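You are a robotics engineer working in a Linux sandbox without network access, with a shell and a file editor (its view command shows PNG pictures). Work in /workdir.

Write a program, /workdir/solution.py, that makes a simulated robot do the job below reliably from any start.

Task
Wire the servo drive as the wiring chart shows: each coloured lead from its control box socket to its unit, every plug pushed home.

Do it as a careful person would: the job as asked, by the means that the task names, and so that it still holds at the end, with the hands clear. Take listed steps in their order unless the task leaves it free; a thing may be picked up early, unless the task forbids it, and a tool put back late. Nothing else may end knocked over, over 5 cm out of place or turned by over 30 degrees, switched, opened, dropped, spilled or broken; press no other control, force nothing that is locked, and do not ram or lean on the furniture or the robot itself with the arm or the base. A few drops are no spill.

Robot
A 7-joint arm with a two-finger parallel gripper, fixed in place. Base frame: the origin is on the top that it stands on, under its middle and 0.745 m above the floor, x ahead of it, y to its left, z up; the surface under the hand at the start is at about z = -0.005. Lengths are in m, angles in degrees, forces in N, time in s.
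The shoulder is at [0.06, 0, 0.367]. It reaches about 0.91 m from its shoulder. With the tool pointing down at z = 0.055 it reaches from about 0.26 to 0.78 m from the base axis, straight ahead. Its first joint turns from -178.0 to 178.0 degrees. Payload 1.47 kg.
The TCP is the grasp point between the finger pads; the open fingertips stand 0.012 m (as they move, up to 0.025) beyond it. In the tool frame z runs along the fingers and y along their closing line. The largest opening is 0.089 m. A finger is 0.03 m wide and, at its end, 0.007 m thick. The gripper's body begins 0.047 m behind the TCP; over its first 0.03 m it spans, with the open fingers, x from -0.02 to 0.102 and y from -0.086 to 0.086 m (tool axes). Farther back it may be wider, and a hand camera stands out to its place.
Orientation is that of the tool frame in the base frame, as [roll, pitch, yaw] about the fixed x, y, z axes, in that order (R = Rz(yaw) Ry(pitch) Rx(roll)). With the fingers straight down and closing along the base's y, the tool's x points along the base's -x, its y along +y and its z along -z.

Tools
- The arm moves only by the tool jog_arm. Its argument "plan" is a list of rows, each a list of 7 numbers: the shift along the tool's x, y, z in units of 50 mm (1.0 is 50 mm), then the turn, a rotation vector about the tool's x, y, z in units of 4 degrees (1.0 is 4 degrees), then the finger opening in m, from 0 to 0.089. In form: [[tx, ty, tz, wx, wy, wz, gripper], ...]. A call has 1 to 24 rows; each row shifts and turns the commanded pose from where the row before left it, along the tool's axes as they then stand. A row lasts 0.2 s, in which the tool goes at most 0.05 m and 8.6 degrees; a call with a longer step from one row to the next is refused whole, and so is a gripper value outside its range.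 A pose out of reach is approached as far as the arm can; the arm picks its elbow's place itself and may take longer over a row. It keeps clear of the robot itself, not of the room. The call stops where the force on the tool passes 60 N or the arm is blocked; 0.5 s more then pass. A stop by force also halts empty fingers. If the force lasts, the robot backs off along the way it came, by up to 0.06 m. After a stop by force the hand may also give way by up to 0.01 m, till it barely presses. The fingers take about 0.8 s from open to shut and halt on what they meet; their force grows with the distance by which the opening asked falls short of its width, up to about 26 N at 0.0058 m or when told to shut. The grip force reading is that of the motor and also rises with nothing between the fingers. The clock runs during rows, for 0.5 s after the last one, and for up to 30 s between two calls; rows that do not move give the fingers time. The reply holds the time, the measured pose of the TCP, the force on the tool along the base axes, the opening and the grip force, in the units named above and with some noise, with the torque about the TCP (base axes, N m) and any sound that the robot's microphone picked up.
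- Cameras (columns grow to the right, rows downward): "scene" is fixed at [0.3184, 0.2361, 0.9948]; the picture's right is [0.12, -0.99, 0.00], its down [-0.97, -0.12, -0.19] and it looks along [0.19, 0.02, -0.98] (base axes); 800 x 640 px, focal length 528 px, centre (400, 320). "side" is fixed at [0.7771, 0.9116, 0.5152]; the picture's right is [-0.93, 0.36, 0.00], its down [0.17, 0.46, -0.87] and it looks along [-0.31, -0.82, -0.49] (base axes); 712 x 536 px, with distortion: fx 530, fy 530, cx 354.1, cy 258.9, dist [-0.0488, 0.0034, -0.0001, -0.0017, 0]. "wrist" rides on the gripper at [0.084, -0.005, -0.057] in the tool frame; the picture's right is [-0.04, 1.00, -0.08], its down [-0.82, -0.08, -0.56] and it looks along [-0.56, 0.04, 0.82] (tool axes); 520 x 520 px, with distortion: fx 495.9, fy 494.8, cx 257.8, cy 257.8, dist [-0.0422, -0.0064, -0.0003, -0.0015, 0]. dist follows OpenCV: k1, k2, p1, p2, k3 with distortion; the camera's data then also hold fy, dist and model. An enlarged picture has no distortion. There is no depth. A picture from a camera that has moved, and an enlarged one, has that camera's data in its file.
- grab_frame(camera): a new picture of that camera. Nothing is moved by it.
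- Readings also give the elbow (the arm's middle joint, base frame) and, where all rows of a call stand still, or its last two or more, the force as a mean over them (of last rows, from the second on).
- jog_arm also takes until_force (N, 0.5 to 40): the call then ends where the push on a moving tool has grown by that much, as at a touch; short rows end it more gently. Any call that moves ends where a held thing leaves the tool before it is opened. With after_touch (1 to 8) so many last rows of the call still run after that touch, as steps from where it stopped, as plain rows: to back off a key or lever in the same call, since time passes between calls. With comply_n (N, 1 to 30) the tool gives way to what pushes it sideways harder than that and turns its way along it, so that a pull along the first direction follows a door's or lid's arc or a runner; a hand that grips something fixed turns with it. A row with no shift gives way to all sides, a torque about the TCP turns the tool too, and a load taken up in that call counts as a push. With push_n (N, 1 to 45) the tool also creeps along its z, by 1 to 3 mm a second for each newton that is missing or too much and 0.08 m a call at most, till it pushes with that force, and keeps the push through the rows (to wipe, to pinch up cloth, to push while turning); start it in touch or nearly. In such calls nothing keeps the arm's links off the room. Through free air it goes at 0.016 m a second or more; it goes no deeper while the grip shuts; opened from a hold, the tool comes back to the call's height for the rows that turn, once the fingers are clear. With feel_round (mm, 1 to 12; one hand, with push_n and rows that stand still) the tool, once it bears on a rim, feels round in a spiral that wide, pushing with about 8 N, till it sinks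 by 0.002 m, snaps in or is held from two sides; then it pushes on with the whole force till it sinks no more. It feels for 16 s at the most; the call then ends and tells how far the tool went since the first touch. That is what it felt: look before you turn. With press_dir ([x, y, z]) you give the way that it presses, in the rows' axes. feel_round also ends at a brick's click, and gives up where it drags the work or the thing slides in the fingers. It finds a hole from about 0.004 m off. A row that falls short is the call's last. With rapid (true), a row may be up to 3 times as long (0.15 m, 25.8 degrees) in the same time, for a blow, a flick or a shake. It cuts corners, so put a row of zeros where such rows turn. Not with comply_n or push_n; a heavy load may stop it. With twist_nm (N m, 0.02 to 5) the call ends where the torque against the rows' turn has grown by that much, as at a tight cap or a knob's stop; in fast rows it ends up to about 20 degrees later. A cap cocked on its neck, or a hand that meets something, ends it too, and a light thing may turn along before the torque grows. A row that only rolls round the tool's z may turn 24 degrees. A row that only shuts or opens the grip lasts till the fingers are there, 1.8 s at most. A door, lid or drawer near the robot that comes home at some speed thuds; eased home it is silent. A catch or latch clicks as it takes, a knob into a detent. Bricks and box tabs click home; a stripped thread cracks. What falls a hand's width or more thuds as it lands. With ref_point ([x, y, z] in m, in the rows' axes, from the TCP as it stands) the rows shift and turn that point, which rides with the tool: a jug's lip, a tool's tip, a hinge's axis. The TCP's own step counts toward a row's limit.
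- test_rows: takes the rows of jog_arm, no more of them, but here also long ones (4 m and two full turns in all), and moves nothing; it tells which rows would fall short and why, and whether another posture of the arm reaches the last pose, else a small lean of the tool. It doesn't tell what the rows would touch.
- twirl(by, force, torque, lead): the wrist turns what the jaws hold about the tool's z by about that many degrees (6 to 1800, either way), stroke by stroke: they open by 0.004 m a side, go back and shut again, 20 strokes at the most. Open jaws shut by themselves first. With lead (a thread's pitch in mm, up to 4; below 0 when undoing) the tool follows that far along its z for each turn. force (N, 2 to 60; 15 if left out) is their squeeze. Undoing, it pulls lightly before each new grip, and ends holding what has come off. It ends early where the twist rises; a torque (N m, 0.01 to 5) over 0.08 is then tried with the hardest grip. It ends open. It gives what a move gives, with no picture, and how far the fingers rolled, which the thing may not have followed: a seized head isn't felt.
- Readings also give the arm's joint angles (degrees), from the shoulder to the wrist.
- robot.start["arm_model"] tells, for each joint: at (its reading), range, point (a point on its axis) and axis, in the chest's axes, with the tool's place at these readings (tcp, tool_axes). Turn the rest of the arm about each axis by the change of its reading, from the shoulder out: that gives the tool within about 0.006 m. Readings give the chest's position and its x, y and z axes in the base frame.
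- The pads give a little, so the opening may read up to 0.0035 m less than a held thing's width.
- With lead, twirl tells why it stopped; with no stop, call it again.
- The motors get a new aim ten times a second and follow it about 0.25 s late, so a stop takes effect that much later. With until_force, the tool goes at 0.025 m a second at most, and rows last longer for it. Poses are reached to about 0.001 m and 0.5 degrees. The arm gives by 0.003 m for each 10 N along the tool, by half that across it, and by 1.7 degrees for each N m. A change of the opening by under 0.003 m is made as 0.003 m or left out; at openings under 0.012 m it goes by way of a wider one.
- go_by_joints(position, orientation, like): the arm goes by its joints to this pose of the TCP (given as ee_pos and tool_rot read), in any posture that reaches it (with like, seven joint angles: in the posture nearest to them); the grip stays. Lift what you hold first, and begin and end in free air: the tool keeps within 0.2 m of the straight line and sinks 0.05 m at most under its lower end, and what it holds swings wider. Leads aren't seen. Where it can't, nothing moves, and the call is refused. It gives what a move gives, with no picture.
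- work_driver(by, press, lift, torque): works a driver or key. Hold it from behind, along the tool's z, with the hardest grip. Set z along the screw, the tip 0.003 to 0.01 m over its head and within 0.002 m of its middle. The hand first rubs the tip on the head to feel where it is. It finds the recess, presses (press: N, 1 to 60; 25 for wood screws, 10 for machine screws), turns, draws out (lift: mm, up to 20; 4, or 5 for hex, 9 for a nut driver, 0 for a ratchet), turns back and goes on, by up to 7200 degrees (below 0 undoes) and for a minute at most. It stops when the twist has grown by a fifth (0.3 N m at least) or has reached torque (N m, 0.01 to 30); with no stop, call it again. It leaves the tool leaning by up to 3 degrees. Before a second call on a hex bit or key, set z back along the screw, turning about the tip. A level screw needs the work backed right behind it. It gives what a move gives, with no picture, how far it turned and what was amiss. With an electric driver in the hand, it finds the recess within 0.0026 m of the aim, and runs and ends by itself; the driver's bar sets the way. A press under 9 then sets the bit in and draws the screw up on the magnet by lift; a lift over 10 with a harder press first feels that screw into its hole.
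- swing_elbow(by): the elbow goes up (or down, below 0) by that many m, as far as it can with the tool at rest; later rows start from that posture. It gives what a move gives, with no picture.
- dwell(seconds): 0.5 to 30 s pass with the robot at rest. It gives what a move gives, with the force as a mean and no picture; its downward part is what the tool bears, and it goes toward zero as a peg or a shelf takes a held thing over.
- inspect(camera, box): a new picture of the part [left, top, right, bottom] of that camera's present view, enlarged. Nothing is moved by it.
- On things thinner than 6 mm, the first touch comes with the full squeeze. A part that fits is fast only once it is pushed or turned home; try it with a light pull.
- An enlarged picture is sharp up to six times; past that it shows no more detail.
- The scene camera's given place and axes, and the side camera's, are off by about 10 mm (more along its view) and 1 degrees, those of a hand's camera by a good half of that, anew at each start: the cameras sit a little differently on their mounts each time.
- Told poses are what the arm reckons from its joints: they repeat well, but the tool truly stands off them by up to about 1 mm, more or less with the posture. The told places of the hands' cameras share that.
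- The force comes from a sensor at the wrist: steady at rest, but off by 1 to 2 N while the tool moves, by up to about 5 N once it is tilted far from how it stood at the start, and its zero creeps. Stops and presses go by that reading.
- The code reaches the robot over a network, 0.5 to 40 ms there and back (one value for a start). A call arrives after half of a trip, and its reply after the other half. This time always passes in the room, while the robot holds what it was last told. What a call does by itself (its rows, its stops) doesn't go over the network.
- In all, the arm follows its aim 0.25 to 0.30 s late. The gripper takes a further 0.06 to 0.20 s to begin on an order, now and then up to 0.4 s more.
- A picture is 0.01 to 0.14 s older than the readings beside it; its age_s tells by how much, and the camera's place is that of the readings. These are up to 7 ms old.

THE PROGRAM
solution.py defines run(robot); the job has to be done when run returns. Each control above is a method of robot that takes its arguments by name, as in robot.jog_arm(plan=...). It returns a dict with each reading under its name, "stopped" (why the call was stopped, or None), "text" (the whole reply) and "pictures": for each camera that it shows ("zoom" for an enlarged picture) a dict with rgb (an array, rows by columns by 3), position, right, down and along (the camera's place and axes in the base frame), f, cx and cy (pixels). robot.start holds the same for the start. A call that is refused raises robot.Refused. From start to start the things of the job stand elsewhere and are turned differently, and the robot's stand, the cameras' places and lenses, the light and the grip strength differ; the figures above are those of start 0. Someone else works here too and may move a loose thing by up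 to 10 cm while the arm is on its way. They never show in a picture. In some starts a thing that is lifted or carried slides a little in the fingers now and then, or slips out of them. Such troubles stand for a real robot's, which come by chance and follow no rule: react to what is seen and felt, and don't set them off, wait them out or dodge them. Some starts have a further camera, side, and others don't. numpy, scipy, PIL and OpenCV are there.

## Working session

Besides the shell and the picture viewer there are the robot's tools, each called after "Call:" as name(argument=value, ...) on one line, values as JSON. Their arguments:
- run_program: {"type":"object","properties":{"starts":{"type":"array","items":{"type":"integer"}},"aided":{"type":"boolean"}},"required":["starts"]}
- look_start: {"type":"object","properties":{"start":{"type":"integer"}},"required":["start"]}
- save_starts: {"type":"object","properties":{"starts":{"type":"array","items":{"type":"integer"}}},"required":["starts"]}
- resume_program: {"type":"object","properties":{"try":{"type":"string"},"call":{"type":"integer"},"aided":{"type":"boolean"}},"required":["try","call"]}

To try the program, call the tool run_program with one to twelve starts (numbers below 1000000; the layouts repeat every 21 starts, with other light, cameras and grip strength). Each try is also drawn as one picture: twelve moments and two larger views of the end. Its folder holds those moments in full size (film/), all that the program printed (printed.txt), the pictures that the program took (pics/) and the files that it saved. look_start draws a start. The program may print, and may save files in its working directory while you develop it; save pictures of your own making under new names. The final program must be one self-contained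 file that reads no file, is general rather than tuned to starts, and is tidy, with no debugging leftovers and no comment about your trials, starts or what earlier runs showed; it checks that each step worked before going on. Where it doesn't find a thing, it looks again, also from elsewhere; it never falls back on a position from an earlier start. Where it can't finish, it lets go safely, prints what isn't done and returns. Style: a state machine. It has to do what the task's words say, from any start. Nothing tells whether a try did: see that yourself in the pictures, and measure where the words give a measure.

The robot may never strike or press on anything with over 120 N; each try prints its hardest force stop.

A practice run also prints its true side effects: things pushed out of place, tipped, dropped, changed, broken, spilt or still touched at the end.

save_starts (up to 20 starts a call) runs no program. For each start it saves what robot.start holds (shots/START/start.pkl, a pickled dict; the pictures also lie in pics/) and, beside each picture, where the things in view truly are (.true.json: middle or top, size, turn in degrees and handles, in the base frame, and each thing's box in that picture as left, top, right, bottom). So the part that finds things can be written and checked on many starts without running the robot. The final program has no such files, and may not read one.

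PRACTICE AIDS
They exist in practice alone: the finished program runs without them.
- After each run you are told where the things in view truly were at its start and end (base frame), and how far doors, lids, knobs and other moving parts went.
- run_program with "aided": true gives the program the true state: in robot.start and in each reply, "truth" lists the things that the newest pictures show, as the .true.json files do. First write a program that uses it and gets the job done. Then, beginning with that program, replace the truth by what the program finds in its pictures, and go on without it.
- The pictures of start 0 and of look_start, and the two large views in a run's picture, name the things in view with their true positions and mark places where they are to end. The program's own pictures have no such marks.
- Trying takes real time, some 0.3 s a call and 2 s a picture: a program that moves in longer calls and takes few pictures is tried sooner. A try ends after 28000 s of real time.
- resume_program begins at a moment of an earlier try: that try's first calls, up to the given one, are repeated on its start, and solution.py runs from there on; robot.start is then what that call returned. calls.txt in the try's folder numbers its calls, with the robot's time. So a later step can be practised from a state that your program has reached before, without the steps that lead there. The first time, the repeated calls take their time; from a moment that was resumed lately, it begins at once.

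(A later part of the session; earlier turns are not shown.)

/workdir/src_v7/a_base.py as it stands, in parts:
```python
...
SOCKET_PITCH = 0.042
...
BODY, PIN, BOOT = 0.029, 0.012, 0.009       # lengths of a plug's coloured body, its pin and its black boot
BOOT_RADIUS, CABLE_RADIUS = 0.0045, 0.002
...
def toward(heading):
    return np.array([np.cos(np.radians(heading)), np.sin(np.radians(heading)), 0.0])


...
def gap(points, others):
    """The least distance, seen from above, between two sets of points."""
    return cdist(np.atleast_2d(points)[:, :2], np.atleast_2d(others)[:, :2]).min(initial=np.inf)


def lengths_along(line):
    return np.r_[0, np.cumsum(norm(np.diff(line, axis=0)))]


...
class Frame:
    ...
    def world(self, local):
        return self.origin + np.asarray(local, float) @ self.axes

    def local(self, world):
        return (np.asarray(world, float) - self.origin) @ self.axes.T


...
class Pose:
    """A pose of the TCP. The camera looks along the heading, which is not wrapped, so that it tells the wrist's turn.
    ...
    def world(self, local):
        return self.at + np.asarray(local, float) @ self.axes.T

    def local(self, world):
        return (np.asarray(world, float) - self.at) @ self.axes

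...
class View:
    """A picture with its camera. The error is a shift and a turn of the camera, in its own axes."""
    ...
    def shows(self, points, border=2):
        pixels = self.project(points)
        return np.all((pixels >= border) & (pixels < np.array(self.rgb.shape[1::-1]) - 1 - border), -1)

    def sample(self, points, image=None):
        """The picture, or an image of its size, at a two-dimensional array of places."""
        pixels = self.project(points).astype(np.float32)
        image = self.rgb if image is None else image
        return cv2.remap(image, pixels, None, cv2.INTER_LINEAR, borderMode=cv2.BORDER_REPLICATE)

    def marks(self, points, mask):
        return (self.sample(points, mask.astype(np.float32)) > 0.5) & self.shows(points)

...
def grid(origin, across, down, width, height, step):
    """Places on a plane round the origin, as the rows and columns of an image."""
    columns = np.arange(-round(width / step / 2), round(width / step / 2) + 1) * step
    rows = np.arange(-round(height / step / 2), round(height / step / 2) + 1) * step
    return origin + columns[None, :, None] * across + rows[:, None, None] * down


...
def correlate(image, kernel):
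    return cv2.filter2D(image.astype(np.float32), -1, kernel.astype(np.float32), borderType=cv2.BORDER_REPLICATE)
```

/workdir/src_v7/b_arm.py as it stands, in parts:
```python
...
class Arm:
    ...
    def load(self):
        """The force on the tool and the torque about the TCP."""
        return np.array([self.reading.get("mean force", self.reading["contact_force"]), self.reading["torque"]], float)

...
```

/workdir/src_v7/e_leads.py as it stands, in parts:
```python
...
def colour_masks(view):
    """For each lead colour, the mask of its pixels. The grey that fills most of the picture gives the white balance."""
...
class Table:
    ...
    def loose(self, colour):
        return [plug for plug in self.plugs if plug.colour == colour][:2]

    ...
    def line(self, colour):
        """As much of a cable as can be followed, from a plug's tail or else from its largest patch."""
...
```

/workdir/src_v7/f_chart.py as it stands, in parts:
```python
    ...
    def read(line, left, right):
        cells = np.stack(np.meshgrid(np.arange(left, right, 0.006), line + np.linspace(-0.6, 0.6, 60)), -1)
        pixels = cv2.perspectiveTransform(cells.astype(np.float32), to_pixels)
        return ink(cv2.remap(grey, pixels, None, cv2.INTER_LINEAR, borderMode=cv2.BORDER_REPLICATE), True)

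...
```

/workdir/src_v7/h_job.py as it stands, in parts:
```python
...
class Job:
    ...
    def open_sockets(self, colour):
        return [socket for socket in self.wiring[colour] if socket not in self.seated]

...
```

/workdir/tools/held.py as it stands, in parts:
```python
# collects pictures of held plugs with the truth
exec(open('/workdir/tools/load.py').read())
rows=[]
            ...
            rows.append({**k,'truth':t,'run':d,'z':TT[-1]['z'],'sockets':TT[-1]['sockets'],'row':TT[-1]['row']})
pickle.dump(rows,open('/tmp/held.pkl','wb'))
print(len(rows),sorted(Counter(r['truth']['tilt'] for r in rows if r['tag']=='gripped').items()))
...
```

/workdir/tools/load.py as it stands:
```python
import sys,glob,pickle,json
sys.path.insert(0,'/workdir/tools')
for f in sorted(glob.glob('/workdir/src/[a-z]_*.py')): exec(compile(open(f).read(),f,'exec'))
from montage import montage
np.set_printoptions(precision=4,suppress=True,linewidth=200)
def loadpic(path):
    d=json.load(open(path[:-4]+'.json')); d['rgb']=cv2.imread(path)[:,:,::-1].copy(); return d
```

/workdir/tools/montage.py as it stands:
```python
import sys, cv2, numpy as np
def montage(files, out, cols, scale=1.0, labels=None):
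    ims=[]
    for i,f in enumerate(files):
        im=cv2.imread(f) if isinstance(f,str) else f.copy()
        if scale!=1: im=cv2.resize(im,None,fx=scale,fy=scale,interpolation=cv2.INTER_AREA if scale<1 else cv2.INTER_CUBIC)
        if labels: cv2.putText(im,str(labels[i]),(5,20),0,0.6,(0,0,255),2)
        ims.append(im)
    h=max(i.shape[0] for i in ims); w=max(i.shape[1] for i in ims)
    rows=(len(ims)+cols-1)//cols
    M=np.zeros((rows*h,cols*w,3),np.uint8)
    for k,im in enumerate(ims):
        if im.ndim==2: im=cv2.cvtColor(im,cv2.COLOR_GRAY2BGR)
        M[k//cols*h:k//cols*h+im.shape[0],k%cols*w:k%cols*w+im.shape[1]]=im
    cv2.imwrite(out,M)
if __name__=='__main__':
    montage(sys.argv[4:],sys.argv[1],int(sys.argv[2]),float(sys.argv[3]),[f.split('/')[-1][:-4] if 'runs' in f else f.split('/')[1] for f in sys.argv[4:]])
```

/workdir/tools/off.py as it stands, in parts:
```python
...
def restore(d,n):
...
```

View /tmp/m.png

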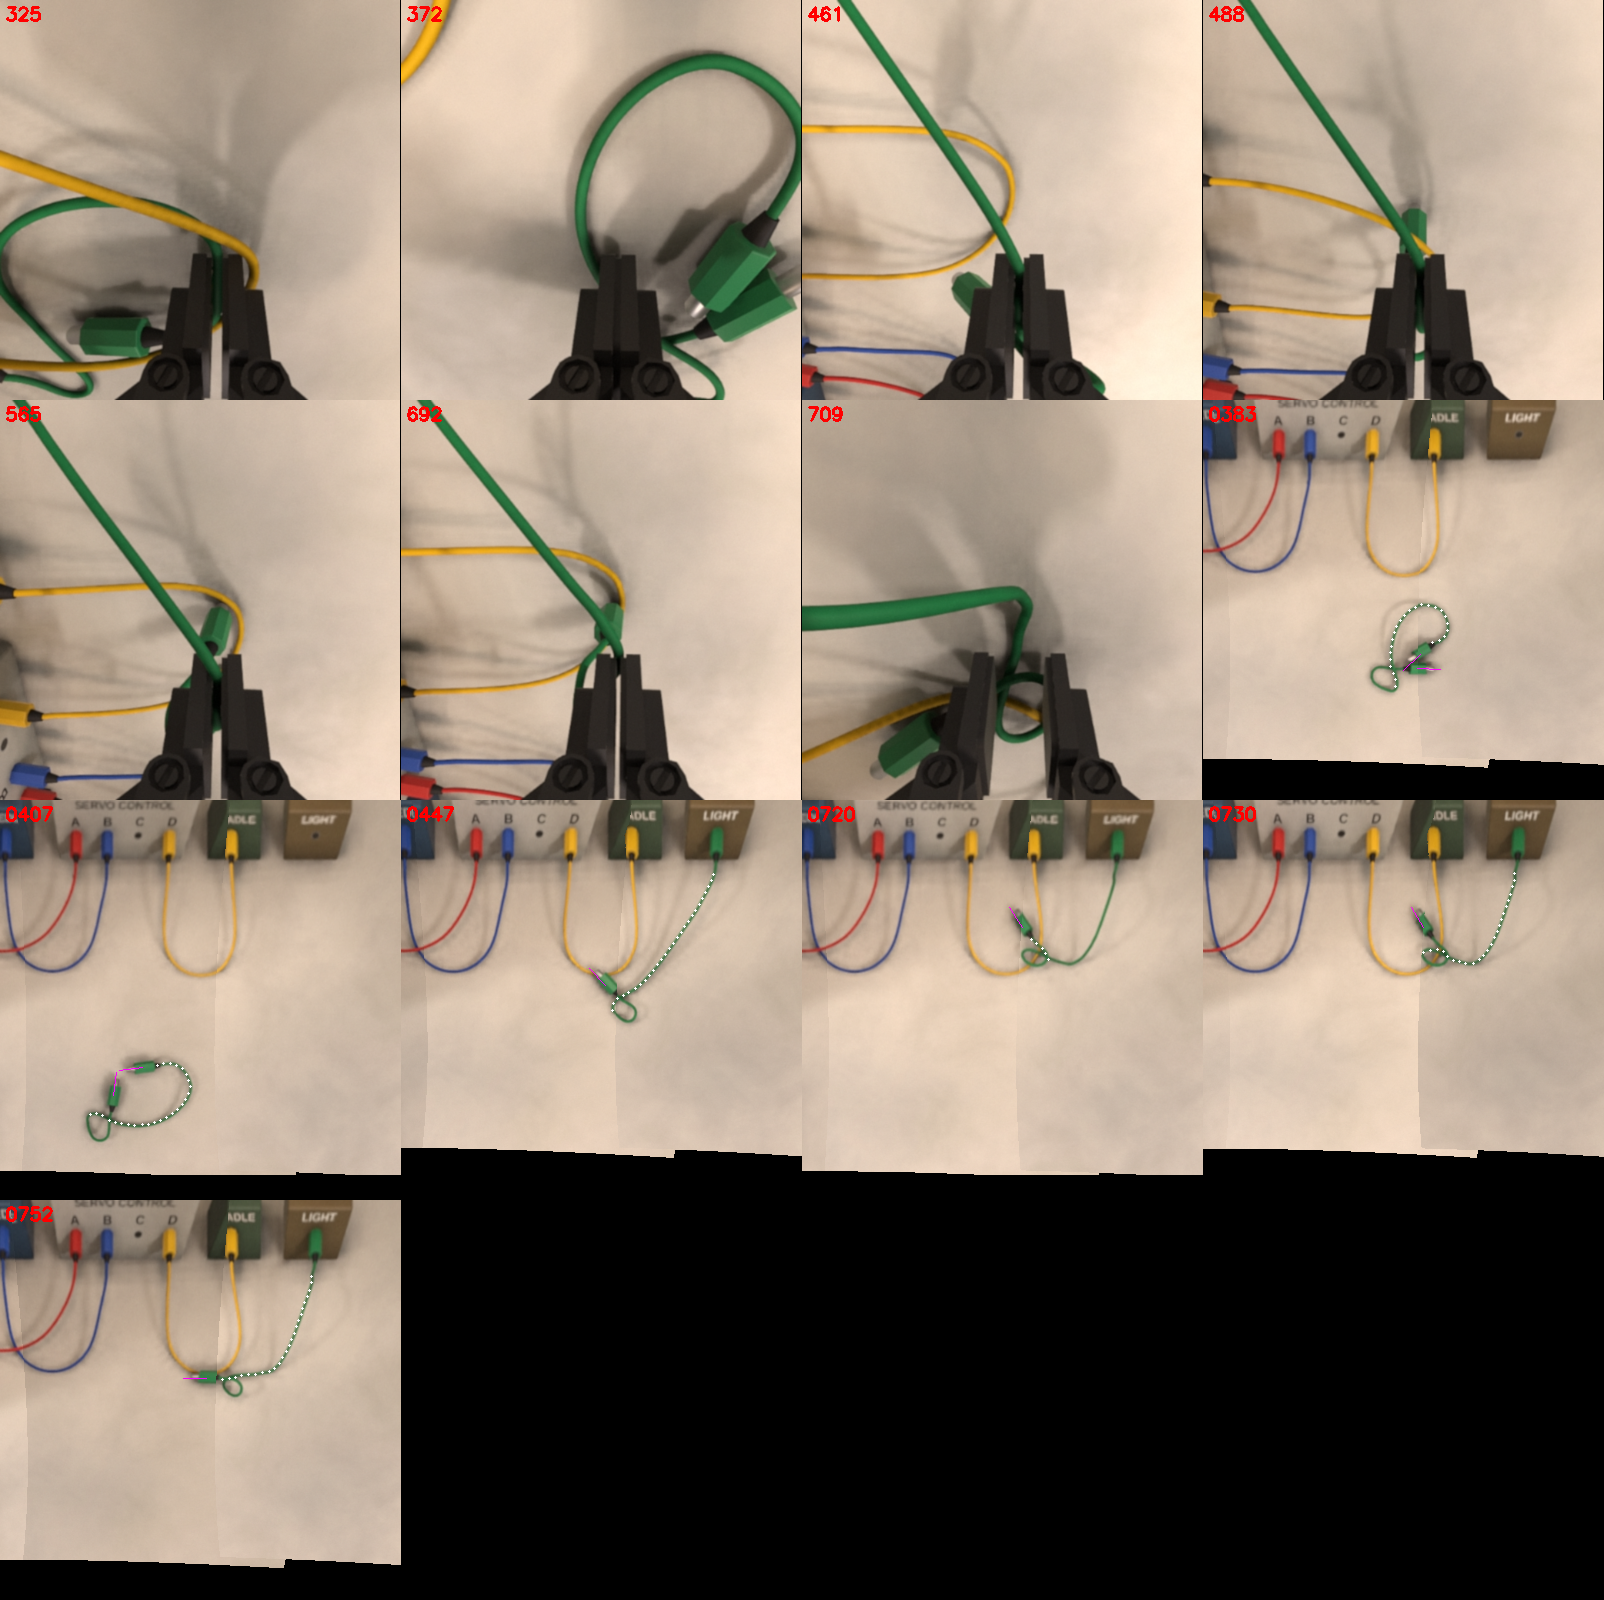

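```bash
cd /workdir && cat > tools/tilt_eval.py <<'EOF'
exec(open('/workdir/tools/load.py').read())
R=pickle.load(open('/tmp/held.pkl','rb'))
R=[r for r in R if int(r['run'][:3])>=14]
out=[];strips=[];masks=[]
for r in R:
    P=Pose(**r['pose']); G=Pose(**r['grip']); view=View(r['picture'],r['err'])
    scale=gap(r['sockets'][0],r['sockets'][3])/(3*SOCKET_PITCH)
    o,h,L=r['plug']
    mid=G.local(np.r_[o[:2],r['z']+r['width']/2])*[1,0,1]
    ax=toward(G.heading)@G.axes; up=np.cross(ax,[0,1,0])
    step=0.0002
    loc=grid(mid+up*r['width']/2-0.008*ax,ax,np.array([0,1.,0]),0.08,0.016,step)
    pl=P.world(loc)
    im=view.sample(pl); m=view.marks(pl,colour_masks(view)[r['colour']])
    tilt=r['truth']['tilt']-90-(P.lean-G.lean)
    out.append(dict(run=r['run'],n=r['n'],tag=r['tag'],colour=r['colour'],im=im,m=m,shown=view.shows(pl),tilt=tilt,scale=scale,width=r['width'],eye=np.array([ax,up])@(P.local(view.eye)-mid),true=np.array([ax,up])@(P.local(r['truth']['centre'])-mid)))
pickle.dump(out,open('/tmp/strips.pkl','wb'))
S=[o for o in out if o['tag']=='gripped']
S=sorted(S,key=lambda o:-abs(o['tilt']))[:8]+sorted(S,key=lambda o:o['im'][35:45,270:300].max(2).mean())[:40:2]+S[::22]
ims=[np.concatenate([o['im'][:,:,::-1],np.repeat(o['m'][30:50,:,None],3,2).astype(np.uint8)*255]) for o in S]
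montage(ims[:44],'/tmp/m.png',4,1,[f"{o['run'][9:]} {o['tilt']:.0f}" for o in S])
print(len(out), np.percentile([o['shown'][40].sum() for o in out],[0,1,5,50]))
EOF
python tools/tilt_eval.py
```

```text
680 [199.   211.   277.85 401.  ]
```

View /tmp/m.png

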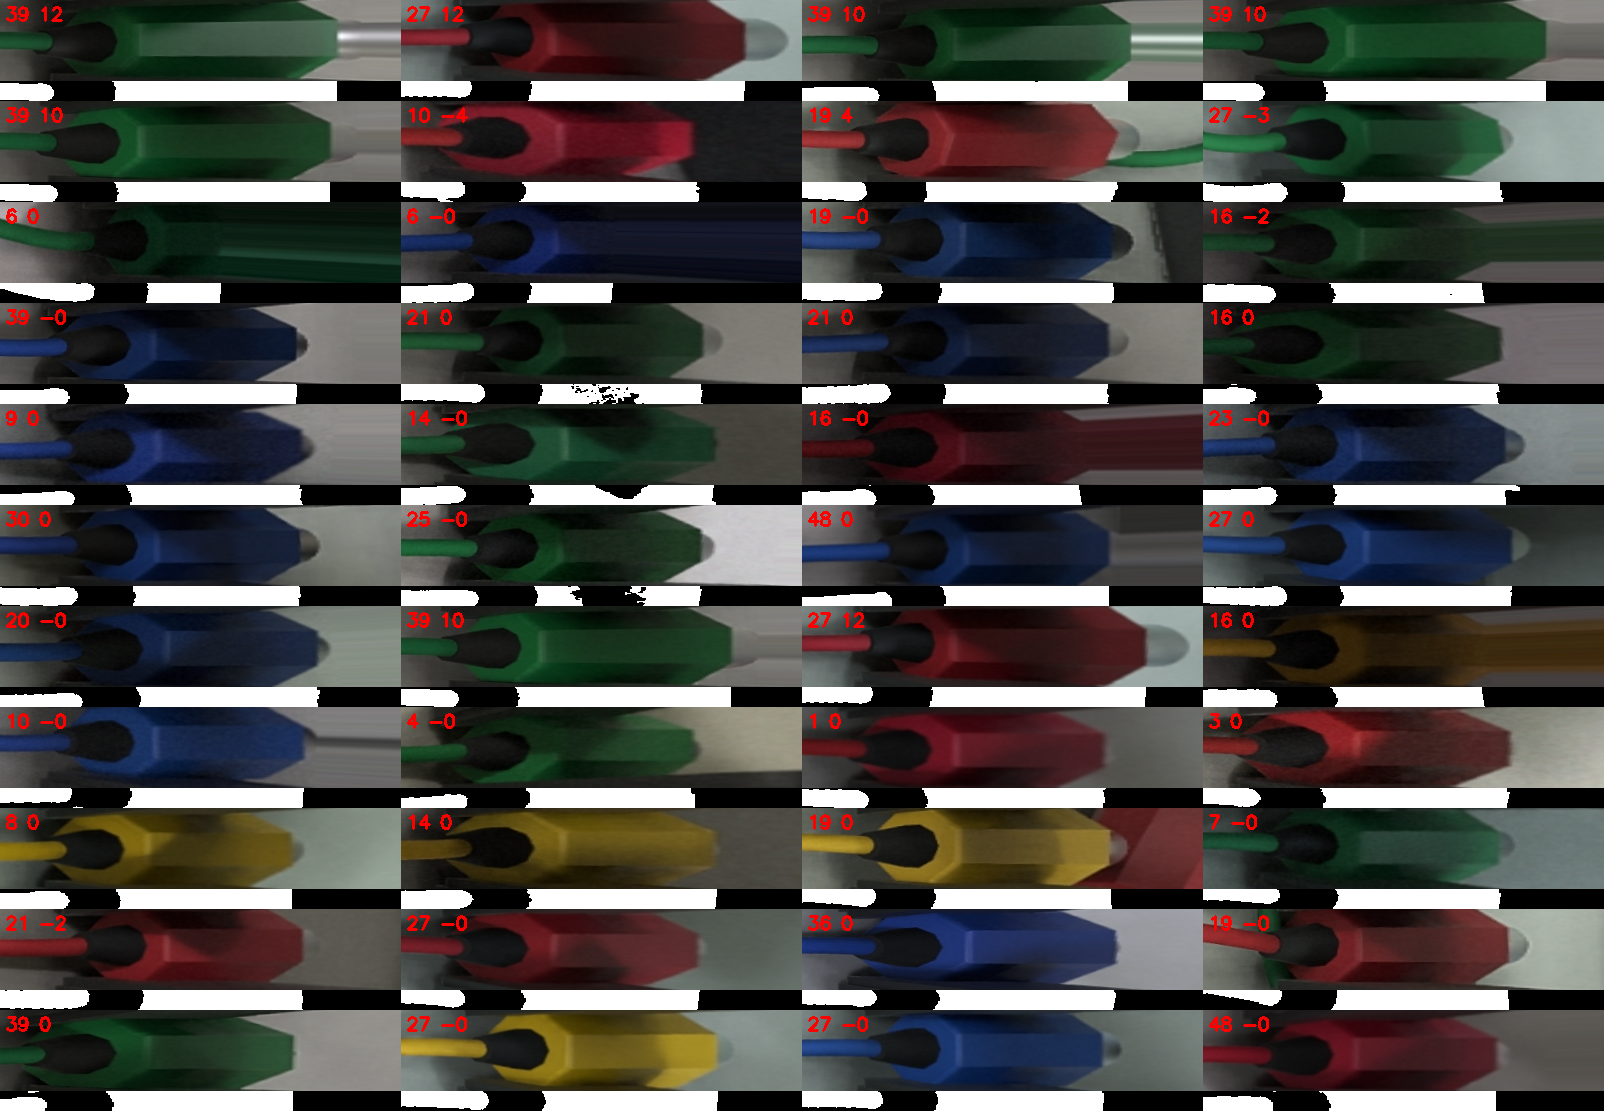

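```bash
cd /workdir && cat > tools/tilt_eval2.py <<'EOF'
exec(open('/workdir/tools/load.py').read())
O=pickle.load(open('/tmp/strips.pkl','rb'))
res=[]
for o in O:
    c=o['m'][35:46].mean(0)
    s=(np.arange(len(c))-200)*0.0002-0.008
    up=np.correlate(c,np.repeat([-1/25,1/25],25)); 
    pos=s[25:25+len(up)]-0.0001
    i2=np.argmax(np.where(pos<-0.01,up,-1)); i3=np.argmin(np.where(pos>0.003,up,1))
    ok=up[i2]>0.7 and up[i3]<-0.7 and o['shown'][40,min(400,i3+25+5)]
    r=o['width']/2; L=BODY*o['scale']; eye=o['eye']
    def pred(x):
        th=np.radians(x[1]); Rm=np.array([[np.cos(th),np.sin(th)],[-np.sin(th),np.cos(th)]])
        pts=np.array([[-L/2,BOOT_RADIUS],[L/2,r]])@Rm+[x[0],L/2*abs(np.sin(th))]
        return eye[0]+(pts[:,0]-eye[0])*(r-eye[1])/(pts[:,1]-eye[1])
    x=least_squares(lambda x:(pred(x)-pos[[i2,i3]])*1000,[0,1.],x_scale=[.001,1]).x
    res.append((o['run'],o['n'],o['tag'],o['colour'],ok,o['tilt'],x[1],x[0]*1000,o['true'][0]*1000-1.5,o['width'],o['scale']))
for tag in('gripped','carried'):
    Rr=[r for r in res if r[2]==tag]
    G=[r for r in Rr if r[4]]
    e=np.array([r[6]-r[5] for r in G]); d=np.array([r[7]-r[8] for r in G])
    print(tag,len(Rr),len(G),'tilt err',np.percentile(e,[0,1,5,25,50,75,95,99,100]).round(1),'dx err',np.percentile(d,[1,5,50,95,99]).round(1), 'dx true', np.percentile([r[8] for r in G],[1,5,50,95,99]).round(1))
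for r in res:
    if r[2]=='gripped' and (abs(r[5])>2.5 or r[4] and abs(r[6]-r[5])>3.5): print(*r[:5],np.round(r[5:9],1),r[9])
runs=sorted({r[0] for r in res})
for u in runs:
    e=[r[6]-r[5] for r in res if r[0]==u and r[4] and r[2]=='gripped']
    if e: print(u[4:],len(e),round(np.mean(e),1),round(np.std(e),1),round([r[10] for r in res if r[0]==u][0],3),end=' | ')
EOF
python tools/tilt_eval2.py
```

```text
gripped 343 320 tilt err [-3.  -2.7 -1.6 -0.9 -0.3  0.1  0.8  1.6  1.9] dx err [-3.7 -2.4 -0.5  1.9  3. ] dx true [-5.3 -4.7 -2.3 -0.6 -0. ]
carried 337 305 tilt err [-10.5  -2.6  -1.8  -0.8  -0.1   0.6   1.7   2.3   2.8] dx err [-3.2 -2.3 -0.5  1.4  2.5] dx true [-5.4 -4.3 -2.3 -0.7  0.2]
014_start10 605 gripped red True [-4.  -3.  -4.  -4.5] 0.0168
017_start30 291 gripped red True [-2.7 -3.3 -3.4 -2.8] 0.0168
018_start27 385 gripped green True [-3.  -4.1 -3.5 -2. ] 0.0163
018_start39 207 gripped green True [12.2 11.1 -4.9 -4.9] 0.016
018_start39 393 gripped green True [10.1 10.5 -3.3 -5.3] 0.016
018_start39 572 gripped green True [ 9.9  9.1 -4.6 -4.5] 0.016
020_start19 413 gripped red True [ 3.9  2.7 -2.7 -2.1] 0.0176
021_start27 500 gripped red True [12.  10.8 -2.6 -1.3] 0.016
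021_start39 375 gripped green False [10.1  8.3 -2.5 -3. ] 0.016
start10 11 -1.1 0.9 1.045 | start2 8 -1.0 0.9 1.033 | start4 9 -0.6 1.1 0.979 | start1 8 -0.7 0.7 1.031 | start10 8 -1.2 0.5 1.045 | start11 8 -0.2 0.4 1.043 | start3 8 -0.2 0.5 1.045 | start5 8 -0.9 0.6 1.037 | start7 8 -0.0 0.6 0.991 | start8 8 -0.8 0.5 1.02 | start9 6 0.1 0.6 1.0 | start12 8 -0.4 0.6 1.022 | start14 7 1.2 0.6 0.992 | start16 4 0.3 0.5 0.987 | start17 8 -0.6 0.4 0.981 | start19 8 -0.5 0.7 1.048 | start30 8 -0.6 0.5 0.999 | start7 8 -0.2 0.7 0.992 | start9 8 0.0 0.4 1.0 | start20 8 -0.3 0.5 1.042 | start21 8 -0.3 0.8 0.993 | start23 8 -0.9 1.0 1.035 | start25 8 -0.2 0.4 0.98 | start27 8 -0.1 0.4 1.01 | start28 8 -0.8 0.4 0.992 | start34 8 -0.6 0.7 1.016 | start36 8 -0.2 0.7 0.989 | start39 10 -0.2 0.6 1.003 | start19 10 -0.0 0.6 1.046 | start27 11 0.1 0.8 1.009 | start39 12 -0.1 0.3 1.002 | start19 9 -0.8 0.9 1.047 | start27 11 0.3 0.5 1.011 | start39 8 -0.1 0.5 1.002 | start19 8 -0.9 1.0 1.047 | start27 13 -0.1 0.7 1.01 | start39 7 0.1 0.4 1.002 | start48 8 -0.7 0.4 1.006 | 
```

```bash
cd /workdir && cat > /tmp/ev.py <<'EOF'
exec(open('/workdir/tools/off.py').read())
import os
from multiprocessing import Pool
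def one(d):
    K=pickle.load(open(f'/workdir/runs/{d}/kept.pkl','rb')); out=[]
    for n in [k['n'] for k in K if k['tag']=='table'][1:]:
        job,table,_=restore(d,n)
        begun=[c for c in job.wiring if len(job.open_sockets(c))==1]
        if not begun: continue
        t=table()
        for c in begun:
            l=t.line(c); out.append((round(lengths_along(l)[-1],3) if len(l) else 0,d,n,c,len(t.loose(c))))
    return out
D=[os.path.basename(d) for d in sorted(glob.glob('/workdir/runs/02[569]_*'))]
with Pool(4) as p: R=sum(p.map(one,D),[])
R.sort(); print(len(R),np.percentile([r[0] for r in R],[5,10,25,50,75,95])); print([(float(r[0]),r[1][4:],r[2],r[3][0],r[4]) for r in R[:30]])
EOF
nproc; time python /tmp/ev.py; grep MOVES runs/029_start1014/trace.txt | head -24; grep -c "STATE lay_out" runs/02[56]_*/trace.txt | cut -d: -f2 | tr '\n' ' '
```

```text
2
132 [0.2316 0.2394 0.35   0.354  0.36   0.363 ]
[(0.04, 'start1014', 720, 'g', 1), (0.192, 'start109', 778, 'g', 1), (0.193, 'start109', 765, 'g', 1), (0.194, 'start109', 752, 'g', 1), (0.225, 'start1014', 704, 'g', 1), (0.229, 'start1014', 577, 'g', 1), (0.231, 'start1014', 752, 'g', 1), (0.232, 'start1014', 551, 'g', 1), (0.233, 'start1014', 656, 'g', 1), (0.233, 'start1014', 730, 'g', 1), (0.234, 'start1014', 630, 'g', 1), (0.234, 'start1014', 679, 'g', 1), (0.235, 'start1014', 604, 'g', 1), (0.239, 'start109', 270, 'r', 1), (0.243, 'start109', 798, 'g', 1), (0.243, 'start1014', 526, 'g', 1), (0.244, 'start1014', 500, 'g', 1), (0.245, 'start1014', 474, 'g', 1), (0.26, 'start1014', 447, 'g', 1), (0.263, 'start112', 215, 'y', 1), (0.3, 'start115', 96, 'b', 1), (0.344, 'start109', 200, 'r', 1), (0.347, 'start114', 171, 'b', 1), (0.348, 'start118', 117, 'y', 1), (0.348, 'start123', 346, 'b', 1), (0.349, 'start107',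 110, 'b', 1), (0.349, 'start110', 163, 'g', 1), (0.349, 'start121', 366, 'r', 1), (0.349, 'start130', 237, 'g', 1), (0.35, 'start106', 217, 'g', 1)]
MOVES [('red', None, np.float64(16.1))]
MOVES [('blue', 1, 0.0), ('blue', None, np.float64(11.6))]
MOVES [('green', None, np.float64(31.0))]
MOVES [('yellow', 6, 65.3), ('yellow', None, np.float64(53.9))]
MOVES [('red', None, np.float64(16.1))]
MOVES [('blue', 5, -98.6), ('blue', None, -90)]
MOVES [('green', None, np.float64(31.3))]
MOVES [('yellow', 6, 65.3), ('yellow', None, np.float64(53.6))]
MOVES [('red', None, np.float64(10.1))]
MOVES [('green', None, np.float64(31.6))]
MOVES [('yellow', 6, 65.3), ('yellow', None, np.float64(53.6))]
MOVES [('red', 0, -50.0), ('red', None, np.float64(-30.5))]
MOVES [('green', None, np.float64(25.0))]
MOVES [('yellow', 6, 9.3), ('yellow', None, np.float64(17.6))]
MOVES [('red', 4, -98.6), ('red', None, -90)]
MOVES [('green', None, np.float64(25.2))]
MOVES [('yellow', 6, 9.3), ('yellow', None, np.float64(17.5))]
MOVES [('green', None, np.float64(26.4))]
MOVES [('yellow', 6, 9.3), ('yellow', None, np.float64(18.0))]
MOVES [('green', None, np.float64(21.8))]
MOVES [('yellow', 3, -94.0), ('yellow', None, -84.0)]
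MOVES [('green', None, np.float64(31.2))]
MOVES [('green', None, np.float64(23.0))]
MOVES [('green', None, np.float64(-21.1))]
4 5 3 3 16 1 4 4 4 3 4 3 4 5 6 3 2 3 5 2 7 6 
real	3m3.060s
user	5m13.973s
sys	0m21.811s
```

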